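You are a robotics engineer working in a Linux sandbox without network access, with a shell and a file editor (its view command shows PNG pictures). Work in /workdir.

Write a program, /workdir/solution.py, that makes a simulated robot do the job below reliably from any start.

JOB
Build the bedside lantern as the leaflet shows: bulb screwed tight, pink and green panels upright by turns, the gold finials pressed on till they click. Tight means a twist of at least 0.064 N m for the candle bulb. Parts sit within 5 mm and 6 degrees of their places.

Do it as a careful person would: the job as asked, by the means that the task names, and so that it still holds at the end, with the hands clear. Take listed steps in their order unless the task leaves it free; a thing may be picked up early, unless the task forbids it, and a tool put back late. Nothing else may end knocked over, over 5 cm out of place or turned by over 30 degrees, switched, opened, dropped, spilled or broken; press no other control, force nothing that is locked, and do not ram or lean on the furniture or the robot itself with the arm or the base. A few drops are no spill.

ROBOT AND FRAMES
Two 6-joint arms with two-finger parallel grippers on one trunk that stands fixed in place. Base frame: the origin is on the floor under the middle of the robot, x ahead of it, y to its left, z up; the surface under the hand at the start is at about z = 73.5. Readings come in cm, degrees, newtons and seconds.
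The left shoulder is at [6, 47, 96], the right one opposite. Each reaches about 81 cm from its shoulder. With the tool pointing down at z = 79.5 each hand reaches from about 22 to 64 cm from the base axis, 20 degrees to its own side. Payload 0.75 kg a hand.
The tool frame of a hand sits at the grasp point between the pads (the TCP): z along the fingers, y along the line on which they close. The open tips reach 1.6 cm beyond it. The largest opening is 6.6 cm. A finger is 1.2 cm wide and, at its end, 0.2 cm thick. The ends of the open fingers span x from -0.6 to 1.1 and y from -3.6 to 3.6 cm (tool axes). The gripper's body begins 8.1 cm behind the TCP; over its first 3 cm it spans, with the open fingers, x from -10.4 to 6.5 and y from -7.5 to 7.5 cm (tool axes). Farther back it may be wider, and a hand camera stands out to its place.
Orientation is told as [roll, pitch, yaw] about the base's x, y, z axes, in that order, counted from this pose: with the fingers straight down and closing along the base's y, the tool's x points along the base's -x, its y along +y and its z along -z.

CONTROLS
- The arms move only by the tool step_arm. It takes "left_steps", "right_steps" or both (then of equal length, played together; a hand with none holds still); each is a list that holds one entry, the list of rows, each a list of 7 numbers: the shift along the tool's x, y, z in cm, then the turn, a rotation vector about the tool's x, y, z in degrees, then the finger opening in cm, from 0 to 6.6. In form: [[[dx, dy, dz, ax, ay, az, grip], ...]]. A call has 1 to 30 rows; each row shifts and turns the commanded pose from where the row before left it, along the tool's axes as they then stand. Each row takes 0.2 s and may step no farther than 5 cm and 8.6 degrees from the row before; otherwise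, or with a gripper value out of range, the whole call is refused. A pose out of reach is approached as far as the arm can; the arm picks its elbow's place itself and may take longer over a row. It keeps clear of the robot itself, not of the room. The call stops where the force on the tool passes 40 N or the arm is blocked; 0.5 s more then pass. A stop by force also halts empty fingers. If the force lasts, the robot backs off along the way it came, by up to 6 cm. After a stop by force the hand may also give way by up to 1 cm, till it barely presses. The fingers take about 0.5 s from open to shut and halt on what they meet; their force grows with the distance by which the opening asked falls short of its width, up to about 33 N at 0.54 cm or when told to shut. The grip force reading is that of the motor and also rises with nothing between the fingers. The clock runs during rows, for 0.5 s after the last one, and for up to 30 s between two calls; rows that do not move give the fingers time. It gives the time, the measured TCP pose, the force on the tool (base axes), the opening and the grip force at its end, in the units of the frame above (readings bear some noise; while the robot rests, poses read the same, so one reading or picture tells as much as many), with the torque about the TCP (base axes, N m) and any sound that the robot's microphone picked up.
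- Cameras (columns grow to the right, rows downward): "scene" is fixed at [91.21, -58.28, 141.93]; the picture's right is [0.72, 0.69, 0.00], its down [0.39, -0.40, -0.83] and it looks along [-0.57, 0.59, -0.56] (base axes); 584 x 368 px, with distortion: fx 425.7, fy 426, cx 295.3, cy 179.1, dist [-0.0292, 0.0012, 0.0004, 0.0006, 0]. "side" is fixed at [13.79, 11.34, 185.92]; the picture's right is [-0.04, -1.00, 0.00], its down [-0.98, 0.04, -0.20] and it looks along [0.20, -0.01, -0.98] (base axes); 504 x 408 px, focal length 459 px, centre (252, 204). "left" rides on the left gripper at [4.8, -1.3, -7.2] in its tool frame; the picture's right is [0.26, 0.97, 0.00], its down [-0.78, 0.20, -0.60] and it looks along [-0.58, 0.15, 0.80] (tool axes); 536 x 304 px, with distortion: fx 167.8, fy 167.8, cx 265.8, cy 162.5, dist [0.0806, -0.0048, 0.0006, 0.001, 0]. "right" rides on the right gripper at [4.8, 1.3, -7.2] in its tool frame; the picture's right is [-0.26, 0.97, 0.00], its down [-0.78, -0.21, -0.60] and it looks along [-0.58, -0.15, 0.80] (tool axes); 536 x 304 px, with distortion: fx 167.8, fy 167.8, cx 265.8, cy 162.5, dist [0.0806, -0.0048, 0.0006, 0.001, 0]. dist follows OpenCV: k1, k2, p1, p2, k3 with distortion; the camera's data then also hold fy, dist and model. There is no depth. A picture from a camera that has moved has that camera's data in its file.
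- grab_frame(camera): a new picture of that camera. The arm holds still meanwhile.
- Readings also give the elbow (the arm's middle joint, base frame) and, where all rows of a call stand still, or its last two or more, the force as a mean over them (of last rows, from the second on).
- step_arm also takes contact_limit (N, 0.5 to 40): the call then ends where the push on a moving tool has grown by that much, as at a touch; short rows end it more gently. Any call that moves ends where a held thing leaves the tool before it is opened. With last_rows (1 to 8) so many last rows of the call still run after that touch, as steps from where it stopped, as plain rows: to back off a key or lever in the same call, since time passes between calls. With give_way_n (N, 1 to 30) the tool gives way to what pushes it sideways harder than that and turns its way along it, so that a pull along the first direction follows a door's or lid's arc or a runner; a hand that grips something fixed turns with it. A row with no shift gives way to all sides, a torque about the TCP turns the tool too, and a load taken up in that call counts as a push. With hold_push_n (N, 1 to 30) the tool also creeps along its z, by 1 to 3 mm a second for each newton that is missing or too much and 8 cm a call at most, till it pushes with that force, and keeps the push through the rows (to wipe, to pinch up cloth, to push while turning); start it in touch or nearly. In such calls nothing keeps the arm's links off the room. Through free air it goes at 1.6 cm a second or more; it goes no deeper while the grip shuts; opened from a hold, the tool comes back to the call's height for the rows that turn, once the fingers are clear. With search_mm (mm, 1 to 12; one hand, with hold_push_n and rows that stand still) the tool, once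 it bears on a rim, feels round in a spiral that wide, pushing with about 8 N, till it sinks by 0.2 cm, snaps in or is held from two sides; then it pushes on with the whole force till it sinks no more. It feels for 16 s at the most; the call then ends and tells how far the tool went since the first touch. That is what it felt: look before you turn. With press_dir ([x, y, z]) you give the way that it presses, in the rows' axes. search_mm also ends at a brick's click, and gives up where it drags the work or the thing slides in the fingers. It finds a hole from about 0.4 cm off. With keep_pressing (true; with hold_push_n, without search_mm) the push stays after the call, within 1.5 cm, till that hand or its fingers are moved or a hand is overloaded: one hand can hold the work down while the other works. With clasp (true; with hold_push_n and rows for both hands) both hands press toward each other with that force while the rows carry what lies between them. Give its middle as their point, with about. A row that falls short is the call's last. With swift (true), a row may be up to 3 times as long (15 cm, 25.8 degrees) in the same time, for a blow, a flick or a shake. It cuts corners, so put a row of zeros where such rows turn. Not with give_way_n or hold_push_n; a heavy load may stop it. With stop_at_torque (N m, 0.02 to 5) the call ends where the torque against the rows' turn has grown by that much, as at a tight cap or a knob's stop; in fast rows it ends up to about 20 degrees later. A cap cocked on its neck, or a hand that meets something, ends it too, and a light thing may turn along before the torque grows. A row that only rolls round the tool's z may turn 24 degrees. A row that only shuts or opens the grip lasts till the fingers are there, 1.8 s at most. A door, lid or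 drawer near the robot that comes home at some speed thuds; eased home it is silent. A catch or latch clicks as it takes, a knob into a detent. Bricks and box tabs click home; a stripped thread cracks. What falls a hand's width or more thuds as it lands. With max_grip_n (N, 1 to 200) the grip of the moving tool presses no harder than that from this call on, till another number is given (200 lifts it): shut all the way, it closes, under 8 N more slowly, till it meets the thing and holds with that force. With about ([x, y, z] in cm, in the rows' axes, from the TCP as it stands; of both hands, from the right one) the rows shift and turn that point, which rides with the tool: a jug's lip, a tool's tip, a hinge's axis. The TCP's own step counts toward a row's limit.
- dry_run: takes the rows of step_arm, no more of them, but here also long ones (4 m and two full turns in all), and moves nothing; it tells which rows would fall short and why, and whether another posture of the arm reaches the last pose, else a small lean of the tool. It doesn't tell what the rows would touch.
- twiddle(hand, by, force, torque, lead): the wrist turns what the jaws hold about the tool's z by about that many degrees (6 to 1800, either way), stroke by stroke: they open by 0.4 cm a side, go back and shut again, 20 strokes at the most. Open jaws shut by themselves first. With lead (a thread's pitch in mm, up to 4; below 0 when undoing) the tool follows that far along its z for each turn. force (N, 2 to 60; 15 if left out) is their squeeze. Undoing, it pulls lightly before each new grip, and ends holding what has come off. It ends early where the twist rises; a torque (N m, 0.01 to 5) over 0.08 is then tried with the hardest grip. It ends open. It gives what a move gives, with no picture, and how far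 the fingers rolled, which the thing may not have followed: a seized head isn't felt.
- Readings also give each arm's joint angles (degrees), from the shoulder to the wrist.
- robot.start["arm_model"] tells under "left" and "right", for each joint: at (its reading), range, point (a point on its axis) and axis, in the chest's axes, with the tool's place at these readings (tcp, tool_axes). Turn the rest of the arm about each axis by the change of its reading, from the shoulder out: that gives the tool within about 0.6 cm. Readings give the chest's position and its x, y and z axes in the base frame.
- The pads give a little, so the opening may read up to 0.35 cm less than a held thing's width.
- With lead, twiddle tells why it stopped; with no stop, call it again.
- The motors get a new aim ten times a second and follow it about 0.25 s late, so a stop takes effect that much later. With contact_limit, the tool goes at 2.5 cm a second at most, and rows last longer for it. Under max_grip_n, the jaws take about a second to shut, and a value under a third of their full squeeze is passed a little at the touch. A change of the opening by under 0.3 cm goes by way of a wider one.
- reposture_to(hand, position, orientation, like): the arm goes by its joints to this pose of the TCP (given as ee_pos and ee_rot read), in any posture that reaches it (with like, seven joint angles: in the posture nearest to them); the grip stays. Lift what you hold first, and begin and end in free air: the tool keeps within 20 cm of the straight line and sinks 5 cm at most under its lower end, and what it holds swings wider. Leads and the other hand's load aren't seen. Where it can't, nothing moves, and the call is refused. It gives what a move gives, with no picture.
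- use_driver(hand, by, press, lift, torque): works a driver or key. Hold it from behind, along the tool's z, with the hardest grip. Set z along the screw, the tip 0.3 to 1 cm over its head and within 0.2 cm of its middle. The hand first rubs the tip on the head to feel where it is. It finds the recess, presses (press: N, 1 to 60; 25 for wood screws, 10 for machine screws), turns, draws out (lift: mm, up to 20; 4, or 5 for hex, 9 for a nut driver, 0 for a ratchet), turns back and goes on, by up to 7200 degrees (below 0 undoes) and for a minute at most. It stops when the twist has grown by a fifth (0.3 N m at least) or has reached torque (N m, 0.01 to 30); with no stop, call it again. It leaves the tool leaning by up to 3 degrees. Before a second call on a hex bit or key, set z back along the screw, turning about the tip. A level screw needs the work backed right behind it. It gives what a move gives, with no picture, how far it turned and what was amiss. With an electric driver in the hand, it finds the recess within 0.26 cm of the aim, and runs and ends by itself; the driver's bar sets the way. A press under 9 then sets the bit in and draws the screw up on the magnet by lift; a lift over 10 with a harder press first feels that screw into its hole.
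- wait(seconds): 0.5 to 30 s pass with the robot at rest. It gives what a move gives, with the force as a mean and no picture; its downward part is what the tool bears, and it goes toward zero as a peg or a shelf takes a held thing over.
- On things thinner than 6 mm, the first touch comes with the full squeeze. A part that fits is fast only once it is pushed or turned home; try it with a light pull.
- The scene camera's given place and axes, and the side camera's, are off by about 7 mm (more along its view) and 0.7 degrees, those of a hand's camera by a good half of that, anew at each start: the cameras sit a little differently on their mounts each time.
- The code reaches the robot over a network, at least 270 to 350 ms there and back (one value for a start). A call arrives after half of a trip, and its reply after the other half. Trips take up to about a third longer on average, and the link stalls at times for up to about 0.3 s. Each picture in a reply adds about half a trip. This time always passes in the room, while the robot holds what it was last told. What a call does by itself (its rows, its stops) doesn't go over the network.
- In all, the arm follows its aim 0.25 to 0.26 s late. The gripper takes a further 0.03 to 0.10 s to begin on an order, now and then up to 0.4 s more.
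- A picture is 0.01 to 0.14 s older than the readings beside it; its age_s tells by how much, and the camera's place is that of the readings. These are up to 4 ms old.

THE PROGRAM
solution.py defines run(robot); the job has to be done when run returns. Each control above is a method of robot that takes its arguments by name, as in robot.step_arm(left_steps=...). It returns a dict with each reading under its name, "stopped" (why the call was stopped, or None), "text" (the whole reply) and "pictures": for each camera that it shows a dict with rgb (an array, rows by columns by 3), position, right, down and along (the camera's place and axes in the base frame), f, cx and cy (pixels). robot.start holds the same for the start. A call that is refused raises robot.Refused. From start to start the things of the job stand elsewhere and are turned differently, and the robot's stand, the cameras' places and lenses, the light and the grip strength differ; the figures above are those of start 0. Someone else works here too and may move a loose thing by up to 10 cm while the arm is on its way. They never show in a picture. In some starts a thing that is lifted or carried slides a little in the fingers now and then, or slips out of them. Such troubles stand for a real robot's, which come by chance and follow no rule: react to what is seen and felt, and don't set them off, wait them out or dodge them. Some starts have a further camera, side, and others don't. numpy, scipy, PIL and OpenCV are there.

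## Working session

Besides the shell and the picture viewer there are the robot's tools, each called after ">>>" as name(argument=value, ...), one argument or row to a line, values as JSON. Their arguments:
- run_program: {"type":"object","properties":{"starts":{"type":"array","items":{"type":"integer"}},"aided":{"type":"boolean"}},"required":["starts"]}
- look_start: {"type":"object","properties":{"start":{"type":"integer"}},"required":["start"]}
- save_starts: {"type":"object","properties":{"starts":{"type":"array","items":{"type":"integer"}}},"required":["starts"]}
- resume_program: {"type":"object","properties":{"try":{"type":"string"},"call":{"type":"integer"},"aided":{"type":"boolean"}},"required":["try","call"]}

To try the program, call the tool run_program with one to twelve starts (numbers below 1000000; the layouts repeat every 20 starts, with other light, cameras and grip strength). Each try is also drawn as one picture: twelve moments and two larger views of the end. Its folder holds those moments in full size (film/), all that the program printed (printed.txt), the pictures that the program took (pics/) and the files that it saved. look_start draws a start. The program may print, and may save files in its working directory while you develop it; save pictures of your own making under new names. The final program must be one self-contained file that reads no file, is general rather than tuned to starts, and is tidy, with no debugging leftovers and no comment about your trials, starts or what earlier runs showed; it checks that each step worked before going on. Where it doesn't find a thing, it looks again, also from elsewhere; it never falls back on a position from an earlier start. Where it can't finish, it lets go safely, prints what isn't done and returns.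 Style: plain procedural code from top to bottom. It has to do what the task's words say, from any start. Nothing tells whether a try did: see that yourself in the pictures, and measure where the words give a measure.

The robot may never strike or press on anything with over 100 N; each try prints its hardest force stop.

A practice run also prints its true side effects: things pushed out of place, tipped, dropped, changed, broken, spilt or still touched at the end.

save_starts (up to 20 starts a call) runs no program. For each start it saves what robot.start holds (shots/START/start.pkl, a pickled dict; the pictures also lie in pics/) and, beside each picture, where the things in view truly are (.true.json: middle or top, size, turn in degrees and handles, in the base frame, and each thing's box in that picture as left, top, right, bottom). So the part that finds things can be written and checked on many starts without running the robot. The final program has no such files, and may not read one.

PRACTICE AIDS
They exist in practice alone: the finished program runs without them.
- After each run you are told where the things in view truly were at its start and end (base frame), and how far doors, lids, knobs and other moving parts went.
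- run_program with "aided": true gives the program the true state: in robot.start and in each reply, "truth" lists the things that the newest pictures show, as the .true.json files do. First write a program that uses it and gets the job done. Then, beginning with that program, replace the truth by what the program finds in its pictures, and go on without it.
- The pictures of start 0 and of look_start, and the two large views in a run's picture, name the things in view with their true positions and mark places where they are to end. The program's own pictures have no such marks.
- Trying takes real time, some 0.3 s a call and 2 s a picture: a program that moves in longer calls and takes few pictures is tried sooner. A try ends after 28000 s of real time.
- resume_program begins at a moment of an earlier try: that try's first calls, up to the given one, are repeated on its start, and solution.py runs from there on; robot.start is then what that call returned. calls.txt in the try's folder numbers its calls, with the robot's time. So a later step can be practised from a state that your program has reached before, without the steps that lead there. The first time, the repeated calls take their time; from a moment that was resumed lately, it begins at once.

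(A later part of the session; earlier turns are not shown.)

View /workdir/runs/029_start268/film.png

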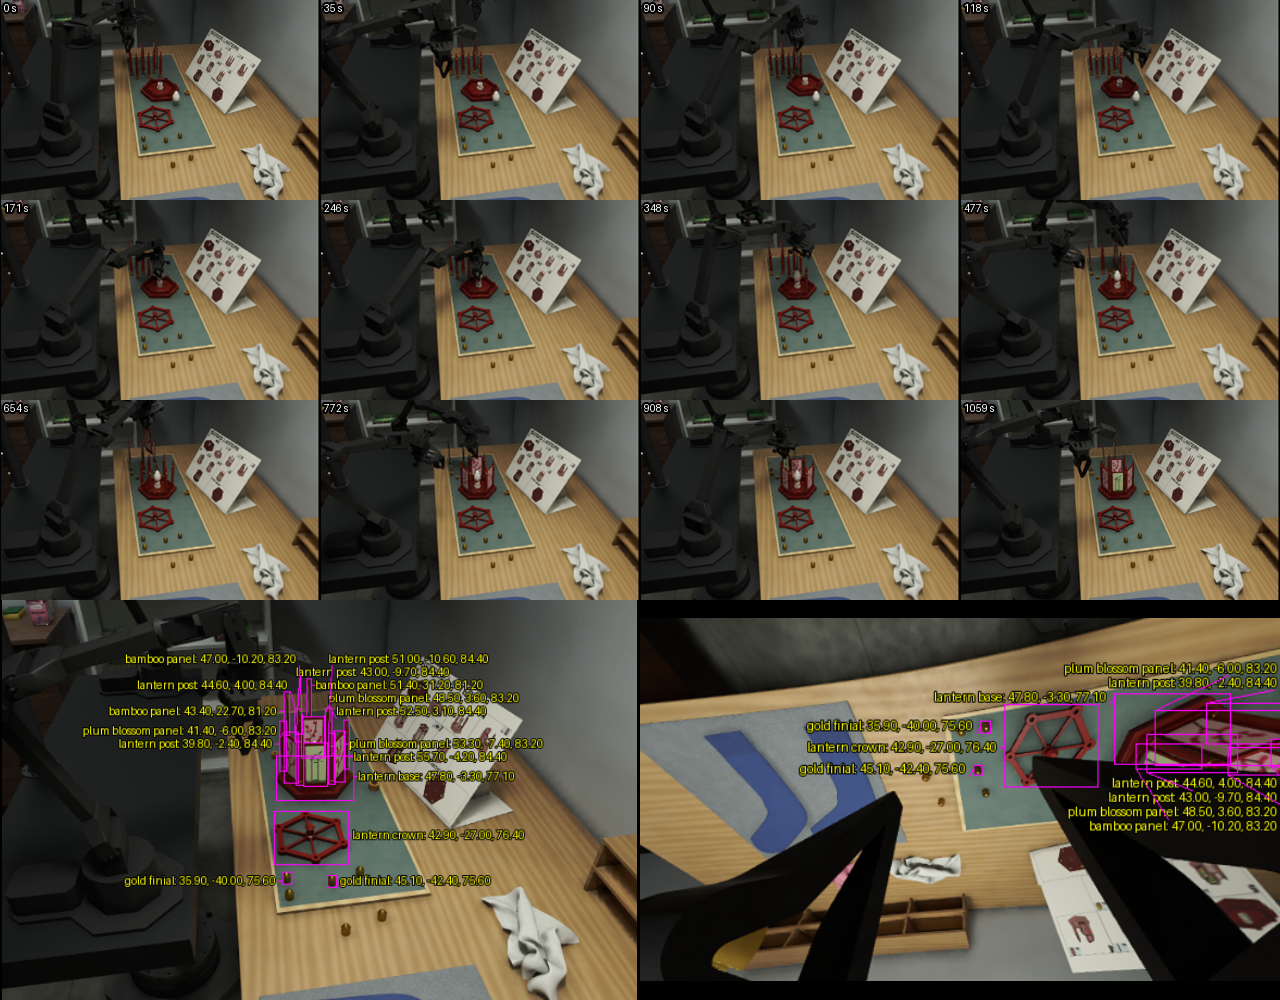

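```bash
cd /workdir; md5sum solution.py final_v11.py; wc -l src/*.py solution.py; cat src/p7.py
```

```text
0ca440096ae92d890575c5cf73b7b4ba  solution.py
0ca440096ae92d890575c5cf73b7b4ba  final_v11.py
   110 src/p1.py
   112 src/p2.py
   294 src/p3.py
   222 src/p4.py
   297 src/p5.py
   451 src/p6.py
   360 src/p7.py
  1823 solution.py
  3669 total
# ---------------------------------------------------------------- looking round

COUNTS = {"base": 1, "crown": 1, "post": 6, "green": 3, "pink": 3, "bulb": 1, "finial": 6, "ring": 1}
NAMES = {kind: [f"{kind} {k + 1}" for k in range(count)] if count > 1 else [kind] for kind, count in COUNTS.items()}
SEATS = {"bulb": [("base", shift(z=4.2))], "post": [("base", corner @ shift(z=2)) for corner in CORNERS],
         "pink": [("base", slot @ shift(z=2)) for slot in SLOTS], "crown": [("base", shift(z=15.76))],
         "finial": [("crown", corner @ shift(z=1.08)) for corner in CORNERS]}
SEATS["green"] = SEATS["pink"]
VIEWS = {"right": [(-12, -48), (0, -44), (-13, -31), (-2, -26), (-8, -8), (7, -12)],
         "left": [(-16, 30), (-6, 35), (3, 28), (-16, 16), (-6, 19), (4, 10), (-4, 0)]}


def find_mat(robot):
    """Finds the mat that the kit lies on; if need be, looks again with the hands held higher."""
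    pictures = robot.start["pictures"]
    for _ in range(3):
        prepared = [prepare(pictures[camera], camera) for camera in pictures]
        for pose in proposals("mat", prepared, turned(-15, 15.1, 1.5)):
            declare("mat", [1.5, 1.5, 0, 0, 0, 1.5], "mat", None, pose)
            return
        for side in SIDES:
            follow(robot, side, [leaned(side, shift(z=6) @ pose_of(side), pose_of(side)[:3, 3] - 300 * Z)])
        pictures = {camera: robot.grab_frame(camera=camera)["pictures"][camera] for camera in pictures}
    raise Trouble("the kit wasn't found")


def missing():
    return [name for kind in WIDTH for name in NAMES[kind] if name not in things]


def free_seats(kind):
    return [seat for seat in SEATS.get(kind, []) if present(seat[0]) and not occupant(seat)]


def has_gone(name, pictures):
    """Whether these pictures show that a thing is no longer at or near its place."""
    due, share = agreement([name], pictures)
    enough, fair = (12, 0.45) if loose(name) else (30, 0.52)
    if due < enough or share > fair * due / (due + 5) or refit(name, pictures):
        return False
    note("poor", name, due, share)
    if kind_of(name) in PANELS and not loose(name):     # the red base shows partly pink through an empty slot
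        return not shows_paper(name, pictures, 0.68 * (kind_of(name) == "pink"))
    return loose(name) or share < 0.3


def review(pictures):
    """Brings what is known up to date with these pictures: drops what has gone, and seeks what is missing."""
    angles = {side: arms[side]["angles"] for side in SIDES}
    for name in [name for names in NAMES.values() for name in names]:
        if present(name) and not carrier(name) and name not in known["done"] and has_gone(name, pictures):
            note("gone", name)
            del things[name]
    for _ in range(2):
        for kind, names in NAMES.items():
            wanted = [name for name in names if name not in things]
            if wanted:
                find(wanted, pictures, free_seats(kind))
            for name in filter(present, wanted):
                if kind == "finial" and loose(name):
                    try_rests(name, pictures, 0.01)
                if kind in HOLDERS and f"holder of {name}" not in things:
                    declare(f"holder of {name}", [0.1, 0.1, 0, 0, 0, 1], HOLDERS[kind], None, pose_of(name))
    for side in SIDES:
        set_angles(side, angles[side])
    note("missing", missing())


def take_views(robot, side, points, distance):
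    park(robot, OTHER[side])
    pictures = []
    for point in points:
        cross(robot, side, view_of(side, point, distance), None if arms[side]["held"] else 6.6)
        pictures.append(look(robot, side))
    return pictures


def survey(robot, count):
    """Looks over the whole kit, each time from other places, and a second time if something is missing."""
    pictures = []
    for offset in (ring_of(4 * (count > 0), 0, 1, 137 * count), ring_of(4, 0, 1, 137 * count + 200)):
        for side, views in VIEWS.items():
            pictures += take_views(robot, side, apply(pose_of("mat"), [[x, y, 0] for x, y in views]) + offset, 38)
        review(pictures)
        if not missing():
            break


def look_round(robot, spot):
    """Looks closely at what is round a spot."""
    side = min(SIDES, key=lambda side: length(spot - SHOULDER[side]))
    points = np.array([[spot[0] + x, spot[1] + y, MAT_TOP] for x, y in ((-7, -9), (2, -8), (2, 8), (-7, 9))])
    review(take_views(robot, side, points, 35))


# ---------------------------------------------------------------- the job

THREAD = 0.255      # cm that the bulb sinks in a turn
ROUNDS = 12


def farthest_first(seats, side):
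    return sorted(seats, key=lambda seat: -length(seat_pose(seat)[:3, 3] - SHOULDER[side]))


def sits(kind, seat):
    """Whether a seat holds a part of this kind as it should."""
    name = occupant(seat)
    if name is None or kind_of(name) != kind or (kind == "finial" and name not in known["done"]):
        return False
    foot, lean = offset_from(name, seat)
    if kind in PANELS:      # once between the rails, a panel drops to the slot's floor and the posts centre it
        return abs(foot[1]) < 0.45 and foot[2] < 0.9 and lean < 6.5
    return length(foot[:2]) < 0.45 and foot[2] < 0.45 and lean < 5.5


def relays_for(names, seat):
    """Seats where a part may rest on its way, to be taken up again by the other hand or in another way."""
    kind = kind_of(names[0])
    relays = free_spots(2, 6, 5) if kind == "finial" else [other for other in free_seats(kind) if other is not seat]
    if any(lies(pose_of(name)) for name in names) and kind in SIDE_GRASPS:
        spots = free_spots(10, 15, 1, *names) + free_spots(10, 10, 1, *names)
        relays += [("mat", spot @ rest) for _, spot in spots for rest in RESTS[kind][1][::3]]
    return relays


def fill(robot, kind, seats):
    """Fills these seats, one after the other, with parts of a kind, and then looks whether all sit well."""
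    if all(sits(kind, seat) for seat in seats):
        return
    for k, seat in enumerate(seats):
        for tries in itertools.count():
            if sits(kind, seat):
                break
            checkpoint()
            names = [name for name in filter(present, NAMES[kind])
                     if name not in map(occupant, seats[:k]) and name not in known["done"]]
            if not names or tries > 4:
                raise Trouble(f"no {kind} could be put in its place")
            side = next((side for side in SIDES if arms[side]["held"]), None)
            if side:
                place(robot, side, known["goal"])
            elif kind == "finial" and occupant(seat):
                press_again(robot, *next_move([occupant(seat)], seat, []))
            else:
                names = [occupant(seat)] if occupant(seat) else names
                side, name, grasp, known["goal"] = next_move(names, seat, relays_for(names, seat))
                pick(robot, side, name, grasp)
                place(robot, side, known["goal"])
    if kind != "bulb":
        look_round(robot, seat_pose(SEATS["bulb"][0])[:3, 3])
    note("sits", [(occupant(seat), *offset_from(occupant(seat), seat)) for seat in seats if occupant(seat)])
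    if not all(sits(kind, seat) for seat in seats):
        raise Trouble(f"a {kind} doesn't sit as it should")


def put_back(robot):
    """Sets what the hands hold back where it came from."""
    for side in SIDES:
        if arms[side]["held"]:
            place(robot, side, arms[side]["origin"])


def stretch_for(base):
    """How far an arm has to stretch for the hardest slot, were the base to stand so.

    The left hand takes up the panels; the right one can only have them by way of a slot that both reach."""
    hands = [[LIFT @ base @ slot @ each @ grasp for each in turned(0, 360, 180) for grasp in GRASPS["pink"]]
             for _, slot in SEATS["pink"]]
    left, right = (np.array([min(stretch(side, hand) for hand in choice) for choice in hands]) for side in SIDES)
    both = np.maximum(left, right)
    return np.minimum(left, np.maximum(right, np.minimum(np.roll(both, 2), np.roll(both, -2)))).max()


def way_for_base():
    """The short, free slide along the mat that brings the base's slots well within reach; none if they are."""
    base, room = pose_of("base"), floor_plan("base")
    if stretch_for(base) < REACH - 0.7:
        return np.zeros(3)
    ways = [way for way in map(np.array, itertools.product(range(-12, 1), range(-5, 6), [0]))
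            if apply(inverse(pose_of("mat")), base[:3, 3] + way)[0] > 7.5 - MAT_HALF[0]
            and room.query(np.linspace(0, way)[:, :2] + base[:2, 3])[0].min() >= min(11, room.query(base[:2, 3])[0])]
    return min(ways, default=np.zeros(3), key=lambda way: max(stretch_for(shift(*way) @ base), REACH - 1.7)
               + 0.1 * length(way) + 0.8 * (length(way) > 4.5))


def draw_base_near(robot):
    """Slides the empty base toward the robot, if it stands too far off to be built on."""
    way = way_for_base()
    if len(family("base")) > 1 or not way.any():
        return
    put_back(robot)
    side, _, grasp, _ = next_move(["base"], (None, shift(*way) @ pose_of("base")), [])
    reach_for(robot, side, "base", grasp)
    shut(robot, side, "base")
    start, aim, gone = pose_of(side), np.zeros(3), np.zeros(3)
    for _ in range(2):      # the soft arm trails by the base's friction, which the second pull makes up
        follow(robot, side, [shift(*aim + (way - gone) * k / 4) @ start for k in range(1, 5)], 0.6, True)
        aim, gone = aim + way - gone, (pose_of(side) - start)[:3, 3] * [1, 1, 0]
    things["base"]["pivot"] = things["base"]["pivot"] + gone
    loosen("base", doubt("base"))
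    open_up(robot, side, "base")
    inspect(robot, side, "base", free=False)
    rise(robot, side)
    inspect(robot, side, "base")
    note("drawn", pose_of("base")[:3, 3], way, stretch_for(pose_of("base")))


def stroke(robot, side):
    """Turns the gripped bulb on, pressing it lightly, till the twist rises.  Gives the degrees turned."""
    arm = arms[side]
    push(robot, side, 4, pose_of(side)[:3, 3])
    before, step = arm["angles"][5], shift(z=THREAD * 8 / 360) @ spin(8)
    rows = [row for _ in range(30) for row in rows_to(side, arm["command"] @ step)]
    reply = call(robot, "step_arm", **{side + "_steps": [rows]}, stop_at_torque=0.1)
    if reply["stopped"]:
        resume_control(robot, side)
    note("stroke", (arm["angles"][5] - before) / DEG, reply[side + "_moment"], arm["force"], arm["opening"])
    return (arm["angles"][5] - before) / DEG * SIGN[side]


def tighten(robot):
    """Screws the bulb in, stroke by stroke, till it has sunk and twice won't turn on."""
    checkpoint()
    side = min(SIDES, key=lambda side: length(pose_of("base")[:3, 3] - SHOULDER[side]))
    seat, stops = SEATS["bulb"][0], 0

    def start_pose():
        axis = apply(seat_pose(seat), [0, 0, offset_from("bulb", seat)[0][2] + 5.5])
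        return leaned(side, hand_over(side, axis, 0, 120), axis)

    reach_for(robot, side, "bulb", inverse(pose_of("bulb")) @ start_pose())
    for _ in range(12):
        shut(robot, side, "bulb")
        degrees = stroke(robot, side)
        open_up(robot, side, "bulb")
        things["bulb"]["pivot"] = things["bulb"]["pivot"] - Z * THREAD * degrees / 360
        loosen("base", [0.2, 0.2, 0, 0, 0, 8])
        follow(robot, side, [start_pose()], 3.6)
        inspect(robot, side, "bulb", "base")
        stops = stops + 1 if degrees < (200 if stops == 0 else 60) else 0
        note("bulb", *offset_from("bulb", seat), pose_of("base")[:2, 3], heading(pose_of("base")[:3, 0]))
        if stops >= 2 and offset_from("bulb", seat)[0][2] < -0.5:
            known["done"].add("bulb")
            rise(robot, side)
            return
        follow(robot, side, [start_pose()], 1.2)
    raise Trouble("the bulb doesn't get tight")


def panel_seats(kind):
    """Every other slot: pink begins with the slot that is hardest to reach."""
    farthest = farthest_first(SEATS[kind], "left")[0]
    first = known.setdefault("first slot", [seat is farthest for seat in SEATS[kind]].index(True))
    return farthest_first(SEATS[kind][(first + PANELS.index(kind)) % 2::2], "left")


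def build(robot):
    """Takes the leaflet's steps in their order, passing over what is done."""
    if not present("base"):
        raise Trouble("the base wasn't found")
    if "bulb" not in known["done"]:
        draw_base_near(robot)
        fill(robot, "bulb", SEATS["bulb"])
        tighten(robot)
    if "crown" not in known["done"]:
        fill(robot, "post", farthest_first(SEATS["post"], "left"))
        for kind in PANELS:
            fill(robot, kind, panel_seats(kind))
        fill(robot, "crown", SEATS["crown"])
        known["done"].update(family("base")[1:])
    if not present("crown"):
        raise Trouble("the crown isn't to be seen")
    fill(robot, "finial", farthest_first(SEATS["finial"], "right"))


def draw_back(robot):
    """Takes the hands up, clear of everything, and forgets what has slipped out of them."""
    for side in SIDES:
        name = arms[side]["held"]
        if name and empty(side):
            arms[side]["held"] = None
            del things[name]
        elif name and kind_of(name) == "finial":
            for seat in free_seats("finial"):
                if arms[side]["held"] and length(offset_from(name, seat)[0]) < 0.5:
                    let_go(robot, side, seat)
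        elif not name and arms[side]["grip"] == 0:
            set_grip(robot, side, min(6.6, arms[side]["opening"] + 1.6))
        rise(robot, side)


def recover(robot, count):
    """After a trouble: finds out anew where things are."""
    spot = pose_of(known["busy"])[:3, 3]
    draw_back(robot)
    look_round(robot, spot)
    if missing():
        survey(robot, count)
    for side in SIDES:
        if arms[side]["held"]:
            loosen(arms[side]["held"], 0.3 * doubt(arms[side]["held"]))


def set_down(robot, side):
    """Lays what a hand holds on a free part of the mat."""
    spot = seat_pose((free_spots(4, 8, 1) or free_spots(2, 0, 1))[0])[:3, 3]
    parts = outfit(arms[side]["opening"], load_of(side))
    path = rising(side, leaned(side, hand_over(side, spot + 15 * Z), spot), parts, 0)
    cross(robot, side, path[-1])
    follow(robot, side, [shift(z=MAT_TOP - lowest(path[0], parts)) @ path[0]], 1.0)
    name, arms[side]["held"] = arms[side]["held"], None
    del things[name]
    open_up(robot, side, kind_of(name))


def wind_up(robot):
    """Sets down what is still held, and takes the hands clear."""
    try:
        draw_back(robot)
        put_back(robot)
    except Trouble as trouble:
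        print(f"While putting a part back: {trouble}.")
    for side in SIDES:
        try:
            if arms[side]["held"]:
                set_down(robot, side)
            park(robot, side)
        except Trouble as trouble:
            print(f"While taking the {side} hand clear: {trouble}.")


def not_done():
    """The steps of the job that aren't known to be done."""
    steps = ["bulb"] * ("bulb" not in known["done"])
    for kind in ("post", *PANELS, "crown", "finial"):
        if sum(present(seat[0]) and sits(kind, seat) for seat in SEATS[kind]) < COUNTS[kind]:
            steps.append(kind)
    return steps


def run(robot):
    set_up(robot.start)
    for count in range(ROUNDS):
        try:
            if "mat" not in things:
                for side in SIDES:
                    resume_control(robot, side)
                find_mat(robot)
                survey(robot, 0)
            else:
                recover(robot, count)
            build(robot)
            break
        except Trouble as trouble:
            note("TROUBLE", trouble)
            print(f"Trouble: {trouble}.")
    if "mat" in things:
        wind_up(robot)
    print("Not done: " + ", ".join(not_done()) + "." if not_done() else "The lantern is built.")
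```

```bash
cd /workdir; cat fin.py; cat mk.sh; cat ed.py; ls runs | tail -20
```

```text
import re,glob,ast
s="\n\n".join(open(f).read().strip("\n")+"\n" for f in sorted(glob.glob('src/p[0-9].py')))
s="".join(l for l in s.splitlines(True) if not re.match(r"\s*(note\(|checkpoint\(\))",l))
ast.parse(s); open('solution.py','w').write(s); print(len(s.splitlines()),'lines')
#!/bin/bash
# dev build: ./mk.sh [exp.py|-] [run start call]   (with run/start/call: embeds that checkpoint for resume_program)
cd /workdir; X=$1; [ "$X" = "-" ] && X=; cat src/p[0-9].py $X rec.py > solution.py
[ -n "$2" ] && python - >> solution.py <<P
import pickle,base64,glob
cp=pickle.load(open(glob.glob('runs/%03d_start$3*'%int('$2'))[0]+'/cp.pkl','rb'))
print('RESUME = (%d, %r)'%($4,base64.b64encode(cp[$4])))
P
python -c "import ast;ast.parse(open('solution.py').read())"
def sub(f,a,b):
    f='src/%s.py'%f; s=open(f).read(); assert s.count(a)==1,(f,a,s.count(a)); open(f,'w').write(s.replace(a,b))
def between(f,a,b,new):
    f='src/%s.py'%f; s=open(f).read(); assert s.count(a)==1,(f,a,s.count(a)); i=s.index(a); j=s.index(b,i) if b else len(s); open(f,'w').write(s[:i]+new+s[j:])
028_start219
028_start223
028_start229
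028_start234
028_start236
028_start244
028_start245
028_start247
029_start260
029_start263
029_start264
029_start265
029_start267
029_start268
029_start270
029_start271
029_start273
029_start274
029_start276
029_start279
```

```bash
cd /workdir; cat src/p5.py
```

```text
# ---------------------------------------------------------------- moving

REACH = 59.7                                               # from the shoulder to the wrist
LIMITS = np.array([[-170, -95, 20, -100, 12, -165], [170, 67, 170, 100, 120, 165]]) * DEG
SAG = np.array([0, 1.55, 1.2, 5.3, 3.3, 0])                # degrees that each joint yields to the arm's weight
FRICTION = np.array([0.12, 0.21, 0.46, 0.1, 0.16, 0.12])   # degrees by which each joint trails its aim
DRAG = np.array([0, 0.82, 0, 0, 0, 0])                     # and how that grows with the weight
STIFFNESS = np.array([43, 265, 227, 10, 37, 10]) * 100.0   # N cm per radian
TRUNK_FRONT, TRUNK_TOP = 18.5, 90                          # the hands stay out of the room behind and below these


def listen(reply):
    """Notes whether a finial has snapped on, or has popped off again."""
    for sound in re.findall("snap|click|pop", " ".join(re.findall("heard:.*", reply.get("text", "")))):
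        known["snapped"] = sound != "pop"
    return reply


def call(robot, control, **arguments):
    try:
        take_readings(reply := listen(getattr(robot, control)(**arguments)))
    except robot.Refused as refusal:
        raise Trouble(f"a move was refused: {refusal}") from refusal
    return reply


def wanted_readings(side, pose):
    angles = joints_for(side, pose)
    return angles - joint_errors(side, chain(side, angles)[2])


def stretch(side, pose):
    return length(apply(pose, -LINKS[5]) - SHOULDER[side])


def reachable(side, pose):
    angles, hand = joints_for(side, pose), apply(pose, SHAPES["hand"]["cloud"])
    return (stretch(side, pose) <= REACH + 0.01 and (angles > LIMITS[0]).all() and (angles < LIMITS[1]).all()
            and not ((hand[:, 0] < TRUNK_FRONT + known["berth"]) & (hand[:, 2] < TRUNK_TOP)).any())


def leaned(side, pose, pivot):
    """This pose, leaned toward the shoulder about a pivot just as far as is needed to reach it."""
    axis = unit(np.cross(Z, SHOULDER[side] - pivot))
    for _ in range(20):
        excess = stretch(side, pose) - REACH
        if excess < 0.005:
            break
        pose = shift(*pivot) @ turn(axis * excess / length(apply(pose, -LINKS[5]) - pivot)) @ shift(*-pivot) @ pose
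    return pose


def command_for(side, readings):
    """The pose to command so that the soft joints, moving on as they last did, come to these readings."""
    load = chain(side, readings)[2]
    angles = readings + (arms[side]["way"] * (FRICTION + DRAG * abs(load)) - SAG * load) * DEG
    angles[2] = max(angles[2], LIMITS[0, 2])
    return chain(side, angles)[0]


def resume_control(robot, side):
    """Sets the commanded pose anew, to where the arm now stands."""
    arm = arms[side]
    for _ in range(4):
        arm["command"], arm["aim"] = command_for(side, arm["angles"]), None
        position, angles = arm["command"][:3, 3], np.insert(joints_for(side, arm["command"]) / DEG, 2, 0)
        orientation = Rotation.from_matrix((arm["command"] @ DOWN)[:3, :3]).as_euler("xyz", degrees=True)
        try:
            call(robot, "reposture_to", hand=side, position=position.tolist(), orientation=orientation.tolist(),
                 like=angles.tolist())
            return
        except Trouble:
            call(robot, "step_arm", **{side + "_steps": [rows_to(side, shift(z=2) @ arm["command"])]})


def rows_to(side, command):
    arm, rows = arms[side], []
    change = inverse(arm["command"]) @ command
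    rotation = rotation_of(change)
    count = int(max(length(change[:3, 3]) / 4.9, length(rotation) / (8.4 * DEG))) + 1
    for k in range(count):
        step = apply(turn(-rotation * k / count), change[:3, 3] / count)
        rows.append([*step.tolist(), *(rotation / count / DEG).tolist(), float(arm["grip"])])
    arm["command"] = command
    return rows


def eased(side, waypoints, pace):
    """Joint readings, one set per row, along these waypoints: at most pace cm a row, slower at both ends."""
    waypoints = np.array(waypoints)
    poses = [chain(side, angles)[0] for angles in waypoints]
    costs = [max(length(b[:3, 3] - a[:3, 3]), length(rotation_of(inverse(a) @ b)) / DEG / 2.2,
                 abs(after - before).max() / DEG / 3.5, 1e-6) / pace
             for a, b, before, after in zip(poses, poses[1:], waypoints, waypoints[1:])]
    marks = np.concatenate([[0], np.cumsum(costs)])
    count = int(marks[-1] + 2 * min(1, marks[-1]) ** 0.5) + 1
    speeds = np.minimum(np.minimum(np.arange(count) + 1, np.arange(count, 0, -1) - 0.4) / 3, 1)
    times = np.cumsum(speeds) / speeds.sum() * marks[-1]
    return np.transpose([np.interp(times, marks, column) for column in waypoints.T])


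def rows_along(side, path, pace):
    """Rows that take the hand through a list of true poses."""
    arm, rows = arms[side], []
    here = arm["angles"] if arm["aim"] is None else arm["aim"]
    for readings in eased(side, [here] + [wanted_readings(side, pose) for pose in path], pace):
        arm["way"] = np.where(abs(readings - here) > 0.01 * DEG, np.sign(readings - here), arm["way"])
        rows += rows_to(side, command_for(side, readings))
        here = readings
    arm["aim"] = here
    return rows


def play(robot, side, rows, **options):
    known["busy"] = side
    for first in range(0, len(rows), 30):
        reply = call(robot, "step_arm", **{side + "_steps": [rows[first:first + 30]]}, **options)
        if reply["stopped"] or "out of reach" in reply["text"]:
            known["berth"] += 0.7 * ("robot's body" in reply["text"])
            resume_control(robot, side)
            raise Trouble(f"the {side} arm was stopped: {reply['stopped'] or 'out of reach'}")


def follow(robot, side, path, pace=3.2, onward=False):
    """Takes the hand through a list of poses: from where it is, or onward from where it was last aimed."""
    if not onward:
        arms[side]["aim"] = None
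    play(robot, side, rows_along(side, path, pace))


def push(robot, side, force, point):
    """Has the hand push down on a point that it touches, without pushing it sideways."""
    arm = arms[side]
    torques = chain(side, arm["angles"])[1].T @ [0, 0, -force, *np.cross(point, -force * Z)]
    arm["way"] = np.clip(torques / force / 3, -1, 1)
    angles = joints_for(side, command_for(side, arm["angles"]))
    play(robot, side, rows_to(side, chain(side, angles + torques / STIFFNESS)[0]))


def set_grip(robot, side, opening, **options):
    arms[side]["grip"] = opening
    play(robot, side, [[0, 0, 0, 0, 0, 0, float(opening)]], **options)


def look(robot, side, free=True):
    """Takes a picture and corrects the filter by it.  After a free move, also learns how the arm's aim drifts."""
    arm = arms[side]
    picture = prepare(listen(robot.grab_frame(camera=side))["pictures"][side], side)
    loosen(side + " offset", [0.02] * 6)
    picture["match"] = learn_from(picture)
    if free and arm["aim"] is not None:
        gain = 0.2 / max(1, length((arm["read"] - chain(side, arm["aim"])[0])[:3, 3]) / 0.5)
        arm["command"] = chain(side, joints_for(side, arm["command"]) + gain * (arm["angles"] - arm["aim"]))[0]
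    arm["aim"] = None
    return picture


# ---------------------------------------------------------------- keeping clear

SAFE_HEIGHT = MAT_TOP + 21.5
RIM = np.array([[x, y, 0] for x in np.linspace(-1, 1, 65) for y in np.linspace(-1, 1, 175)
                if max(abs(x), abs(y)) == 1]) * [*MAT_HALF + 1, 0]
LEAFLET = np.array([[18 + 0.6 * z, y, z] for y in np.arange(-40, 41, 2.0) for z in np.arange(0, 26, 2.0)])


def obstacles(*ignored):
    """Points on everything that stands in the room."""
    clouds = [apply(pose_of(name), SHAPES[things[name]["kind"]]["cloud"]) for name in bodies()
              if name != "mat" and name not in ignored and not carrier(name)]
    return np.vstack([*clouds, apply(pose_of("mat"), np.vstack([RIM, LEAFLET]))])


def outfit(opening, load=None):
    """The shapes that move with a hand, each with its pose in the tool frame; load is one more such pair."""
    parts = [("hand", np.eye(4)), ("finger-", shift(0, -opening / 2)), ("finger+", shift(0, opening / 2))]
    return parts + [load] if load else parts


def load_of(side):
    name = arms[side]["held"]
    return name and (things[name]["kind"], inverse(pose_of(side)) @ pose_of(name))


def lowest(pose, parts):
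    return min(apply(pose @ at, SHAPES[kind]["points"])[:, 2].min() for kind, at in parts)


def clearance(side, pose, parts, cloud):
    """How far the forearm and what moves with the hand keep from these points, up to 2 cm."""
    angles = joints_for(side, pose)
    forearm = shift(*apply(pose, -LINKS[5])) @ turn(Z * SIGN[side] * angles[0]) @ turn(Y * (angles[1] + angles[2]))
    least = 2.0
    for kind, at in [("forearm", forearm)] + [(kind, pose @ at) for kind, at in parts]:
        model, local = SHAPES[kind], apply(inverse(at), cloud)
        local = local[((local > model["low"] - least) & (local < model["high"] + least)).all(1)]
        for piece in model["solids"] if len(local) else ():
            least = min(least, (local @ piece["faces"][:, :3].T + piece["faces"][:, 3]).max(1).min())
    return least


def rising(side, pose, parts, depth):
    """Poses from this one up to the safe height; where the reach ends, they lean about a point below."""
    path, pivot = [pose], (pose @ parts[-1][1])[:3, 3] - Z * depth
    while lowest(path[-1], parts) < SAFE_HEIGHT and len(path) < 30:
        rise = 1.5 * len(path)
        path.append(leaned(side, shift(z=rise) @ pose, pivot + Z * rise))
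    return path


def way_up(side, pose, parts, cloud):
    """The roomiest path from this pose to the safe height, and what its narrows cost."""
    best = np.inf, rising(side, pose, parts, 0)
    for aside, depth in itertools.product((0, 2.5, -2.5) if parts[-1][0] in PANELS else (0,), (0, 300)):
        path = [pose @ shift(0, aside * k / 2) for k in range(2) if aside]
        path += rising(side, pose @ shift(0, aside), parts, depth)
        cost = 0.1 * abs(aside)
        for step in path:
            room = clearance(side, step, parts, cloud) if reachable(side, step) else -9
            cost += 0.3 * max(0, 1.3 - room) ** 2 + 20 * max(0, 0.15 - room)
            if cost >= best[0]:
                break
        else:
            best = cost, path
        if best[0] < 0.25:
            break
    return best


def joint_line(side, start, end):
    first, last = np.clip([joints_for(side, start), joints_for(side, end)], *LIMITS)
    return [chain(side, angles)[0] for angles in np.linspace(first, last, int(abs(last - first).max() / (4 * DEG)) + 2)]


def crossing(side, start, goal, parts):
    """A path between two poses at the safe height that keeps above it."""
    floor = min(SAFE_HEIGHT, lowest(start, parts), lowest(goal, parts)) - 0.7
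    for rise in (0, 2, 5, 10, 15):
        ends = [leaned(side, shift(z=rise) @ pose, pose[:3, 3] - 300 * Z) for pose in (start, goal)]
        line = joint_line(side, *ends)
        if min(lowest(pose, parts) for pose in line) > floor:
            break
    return line + [goal]


def rise(robot, side, pace=2.4):
    """Takes the hand, and what it holds, up to the safe height."""
    parts = outfit(arms[side]["opening"], load_of(side))
    path = way_up(side, pose_of(side), parts, obstacles())[1]
    if len(path) > 1:
        follow(robot, side, path[1:], pace)


def cross(robot, side, goal, opening=None):
    """Takes the hand to a pose at or above the safe height, and opens it on the way."""
    parts = outfit(arms[side]["opening"], load_of(side))
    if lowest(pose_of(side), parts) < SAFE_HEIGHT - 1:
        rise(robot, side)
    arms[side].update(grip=arms[side]["grip"] if opening is None else opening, watching=False)
    follow(robot, side, crossing(side, pose_of(side), goal, parts))


def hand_over(side, point, tilt=0, twist=0):
    """Tool pose at a point, facing away from the shoulder (or twisted from that) and tilted outward."""
    return shift(*point) @ spin(heading(point - SHOULDER[side]) + twist) @ pitch(-tilt) @ DOWN


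def park(robot, side):
    pose = hand_over(side, np.array([30.0, -44 * SIGN[side], 112]))
    if length(pose_of(side)[:3, 3] - pose[:3, 3]) > 4:
        cross(robot, side, pose)


def make_room(robot, side, spot):
    """Parks a hand, unless it is watching well away from this spot."""
    if not arms[side]["watching"] or length((pose_of(side)[:3, 3] - spot)[:2]) < 24:
        park(robot, side)


def watch(robot, side):
    """Brings a hand to where its camera sees the base from the side, or parks it if there is no such place."""
    way = (pose_of("base")[:3, 3] - SHOULDER[side]) * [1, 1, 0]
    pose = hand_over(side, SHOULDER[side] + way - 29 * unit(way) + 7 * Z, 38)
    if length(way) < 50 or not reachable(side, pose):
        park(robot, side)
    elif length(pose_of(side)[:3, 3] - pose[:3, 3]) > 4:
        cross(robot, side, pose, 6.6)
        arms[side]["watching"] = True


def view_of(side, point, distance, twist=0):
    """Tool pose from which the hand's camera sees a point well clear of the fingers."""
    point = np.maximum(point, [TRUNK_FRONT, -np.inf, 0])
    pose = hand_over(side, point, -10, twist - 0.8 * heading(point - SHOULDER[side]))
    pose = leaned(side, pose @ shift(-4.8 + 0.2 * distance, 0, 7.2 - distance), point)
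    return rising(side, pose, outfit(6.6, load_of(side)), 300)[-1]
```

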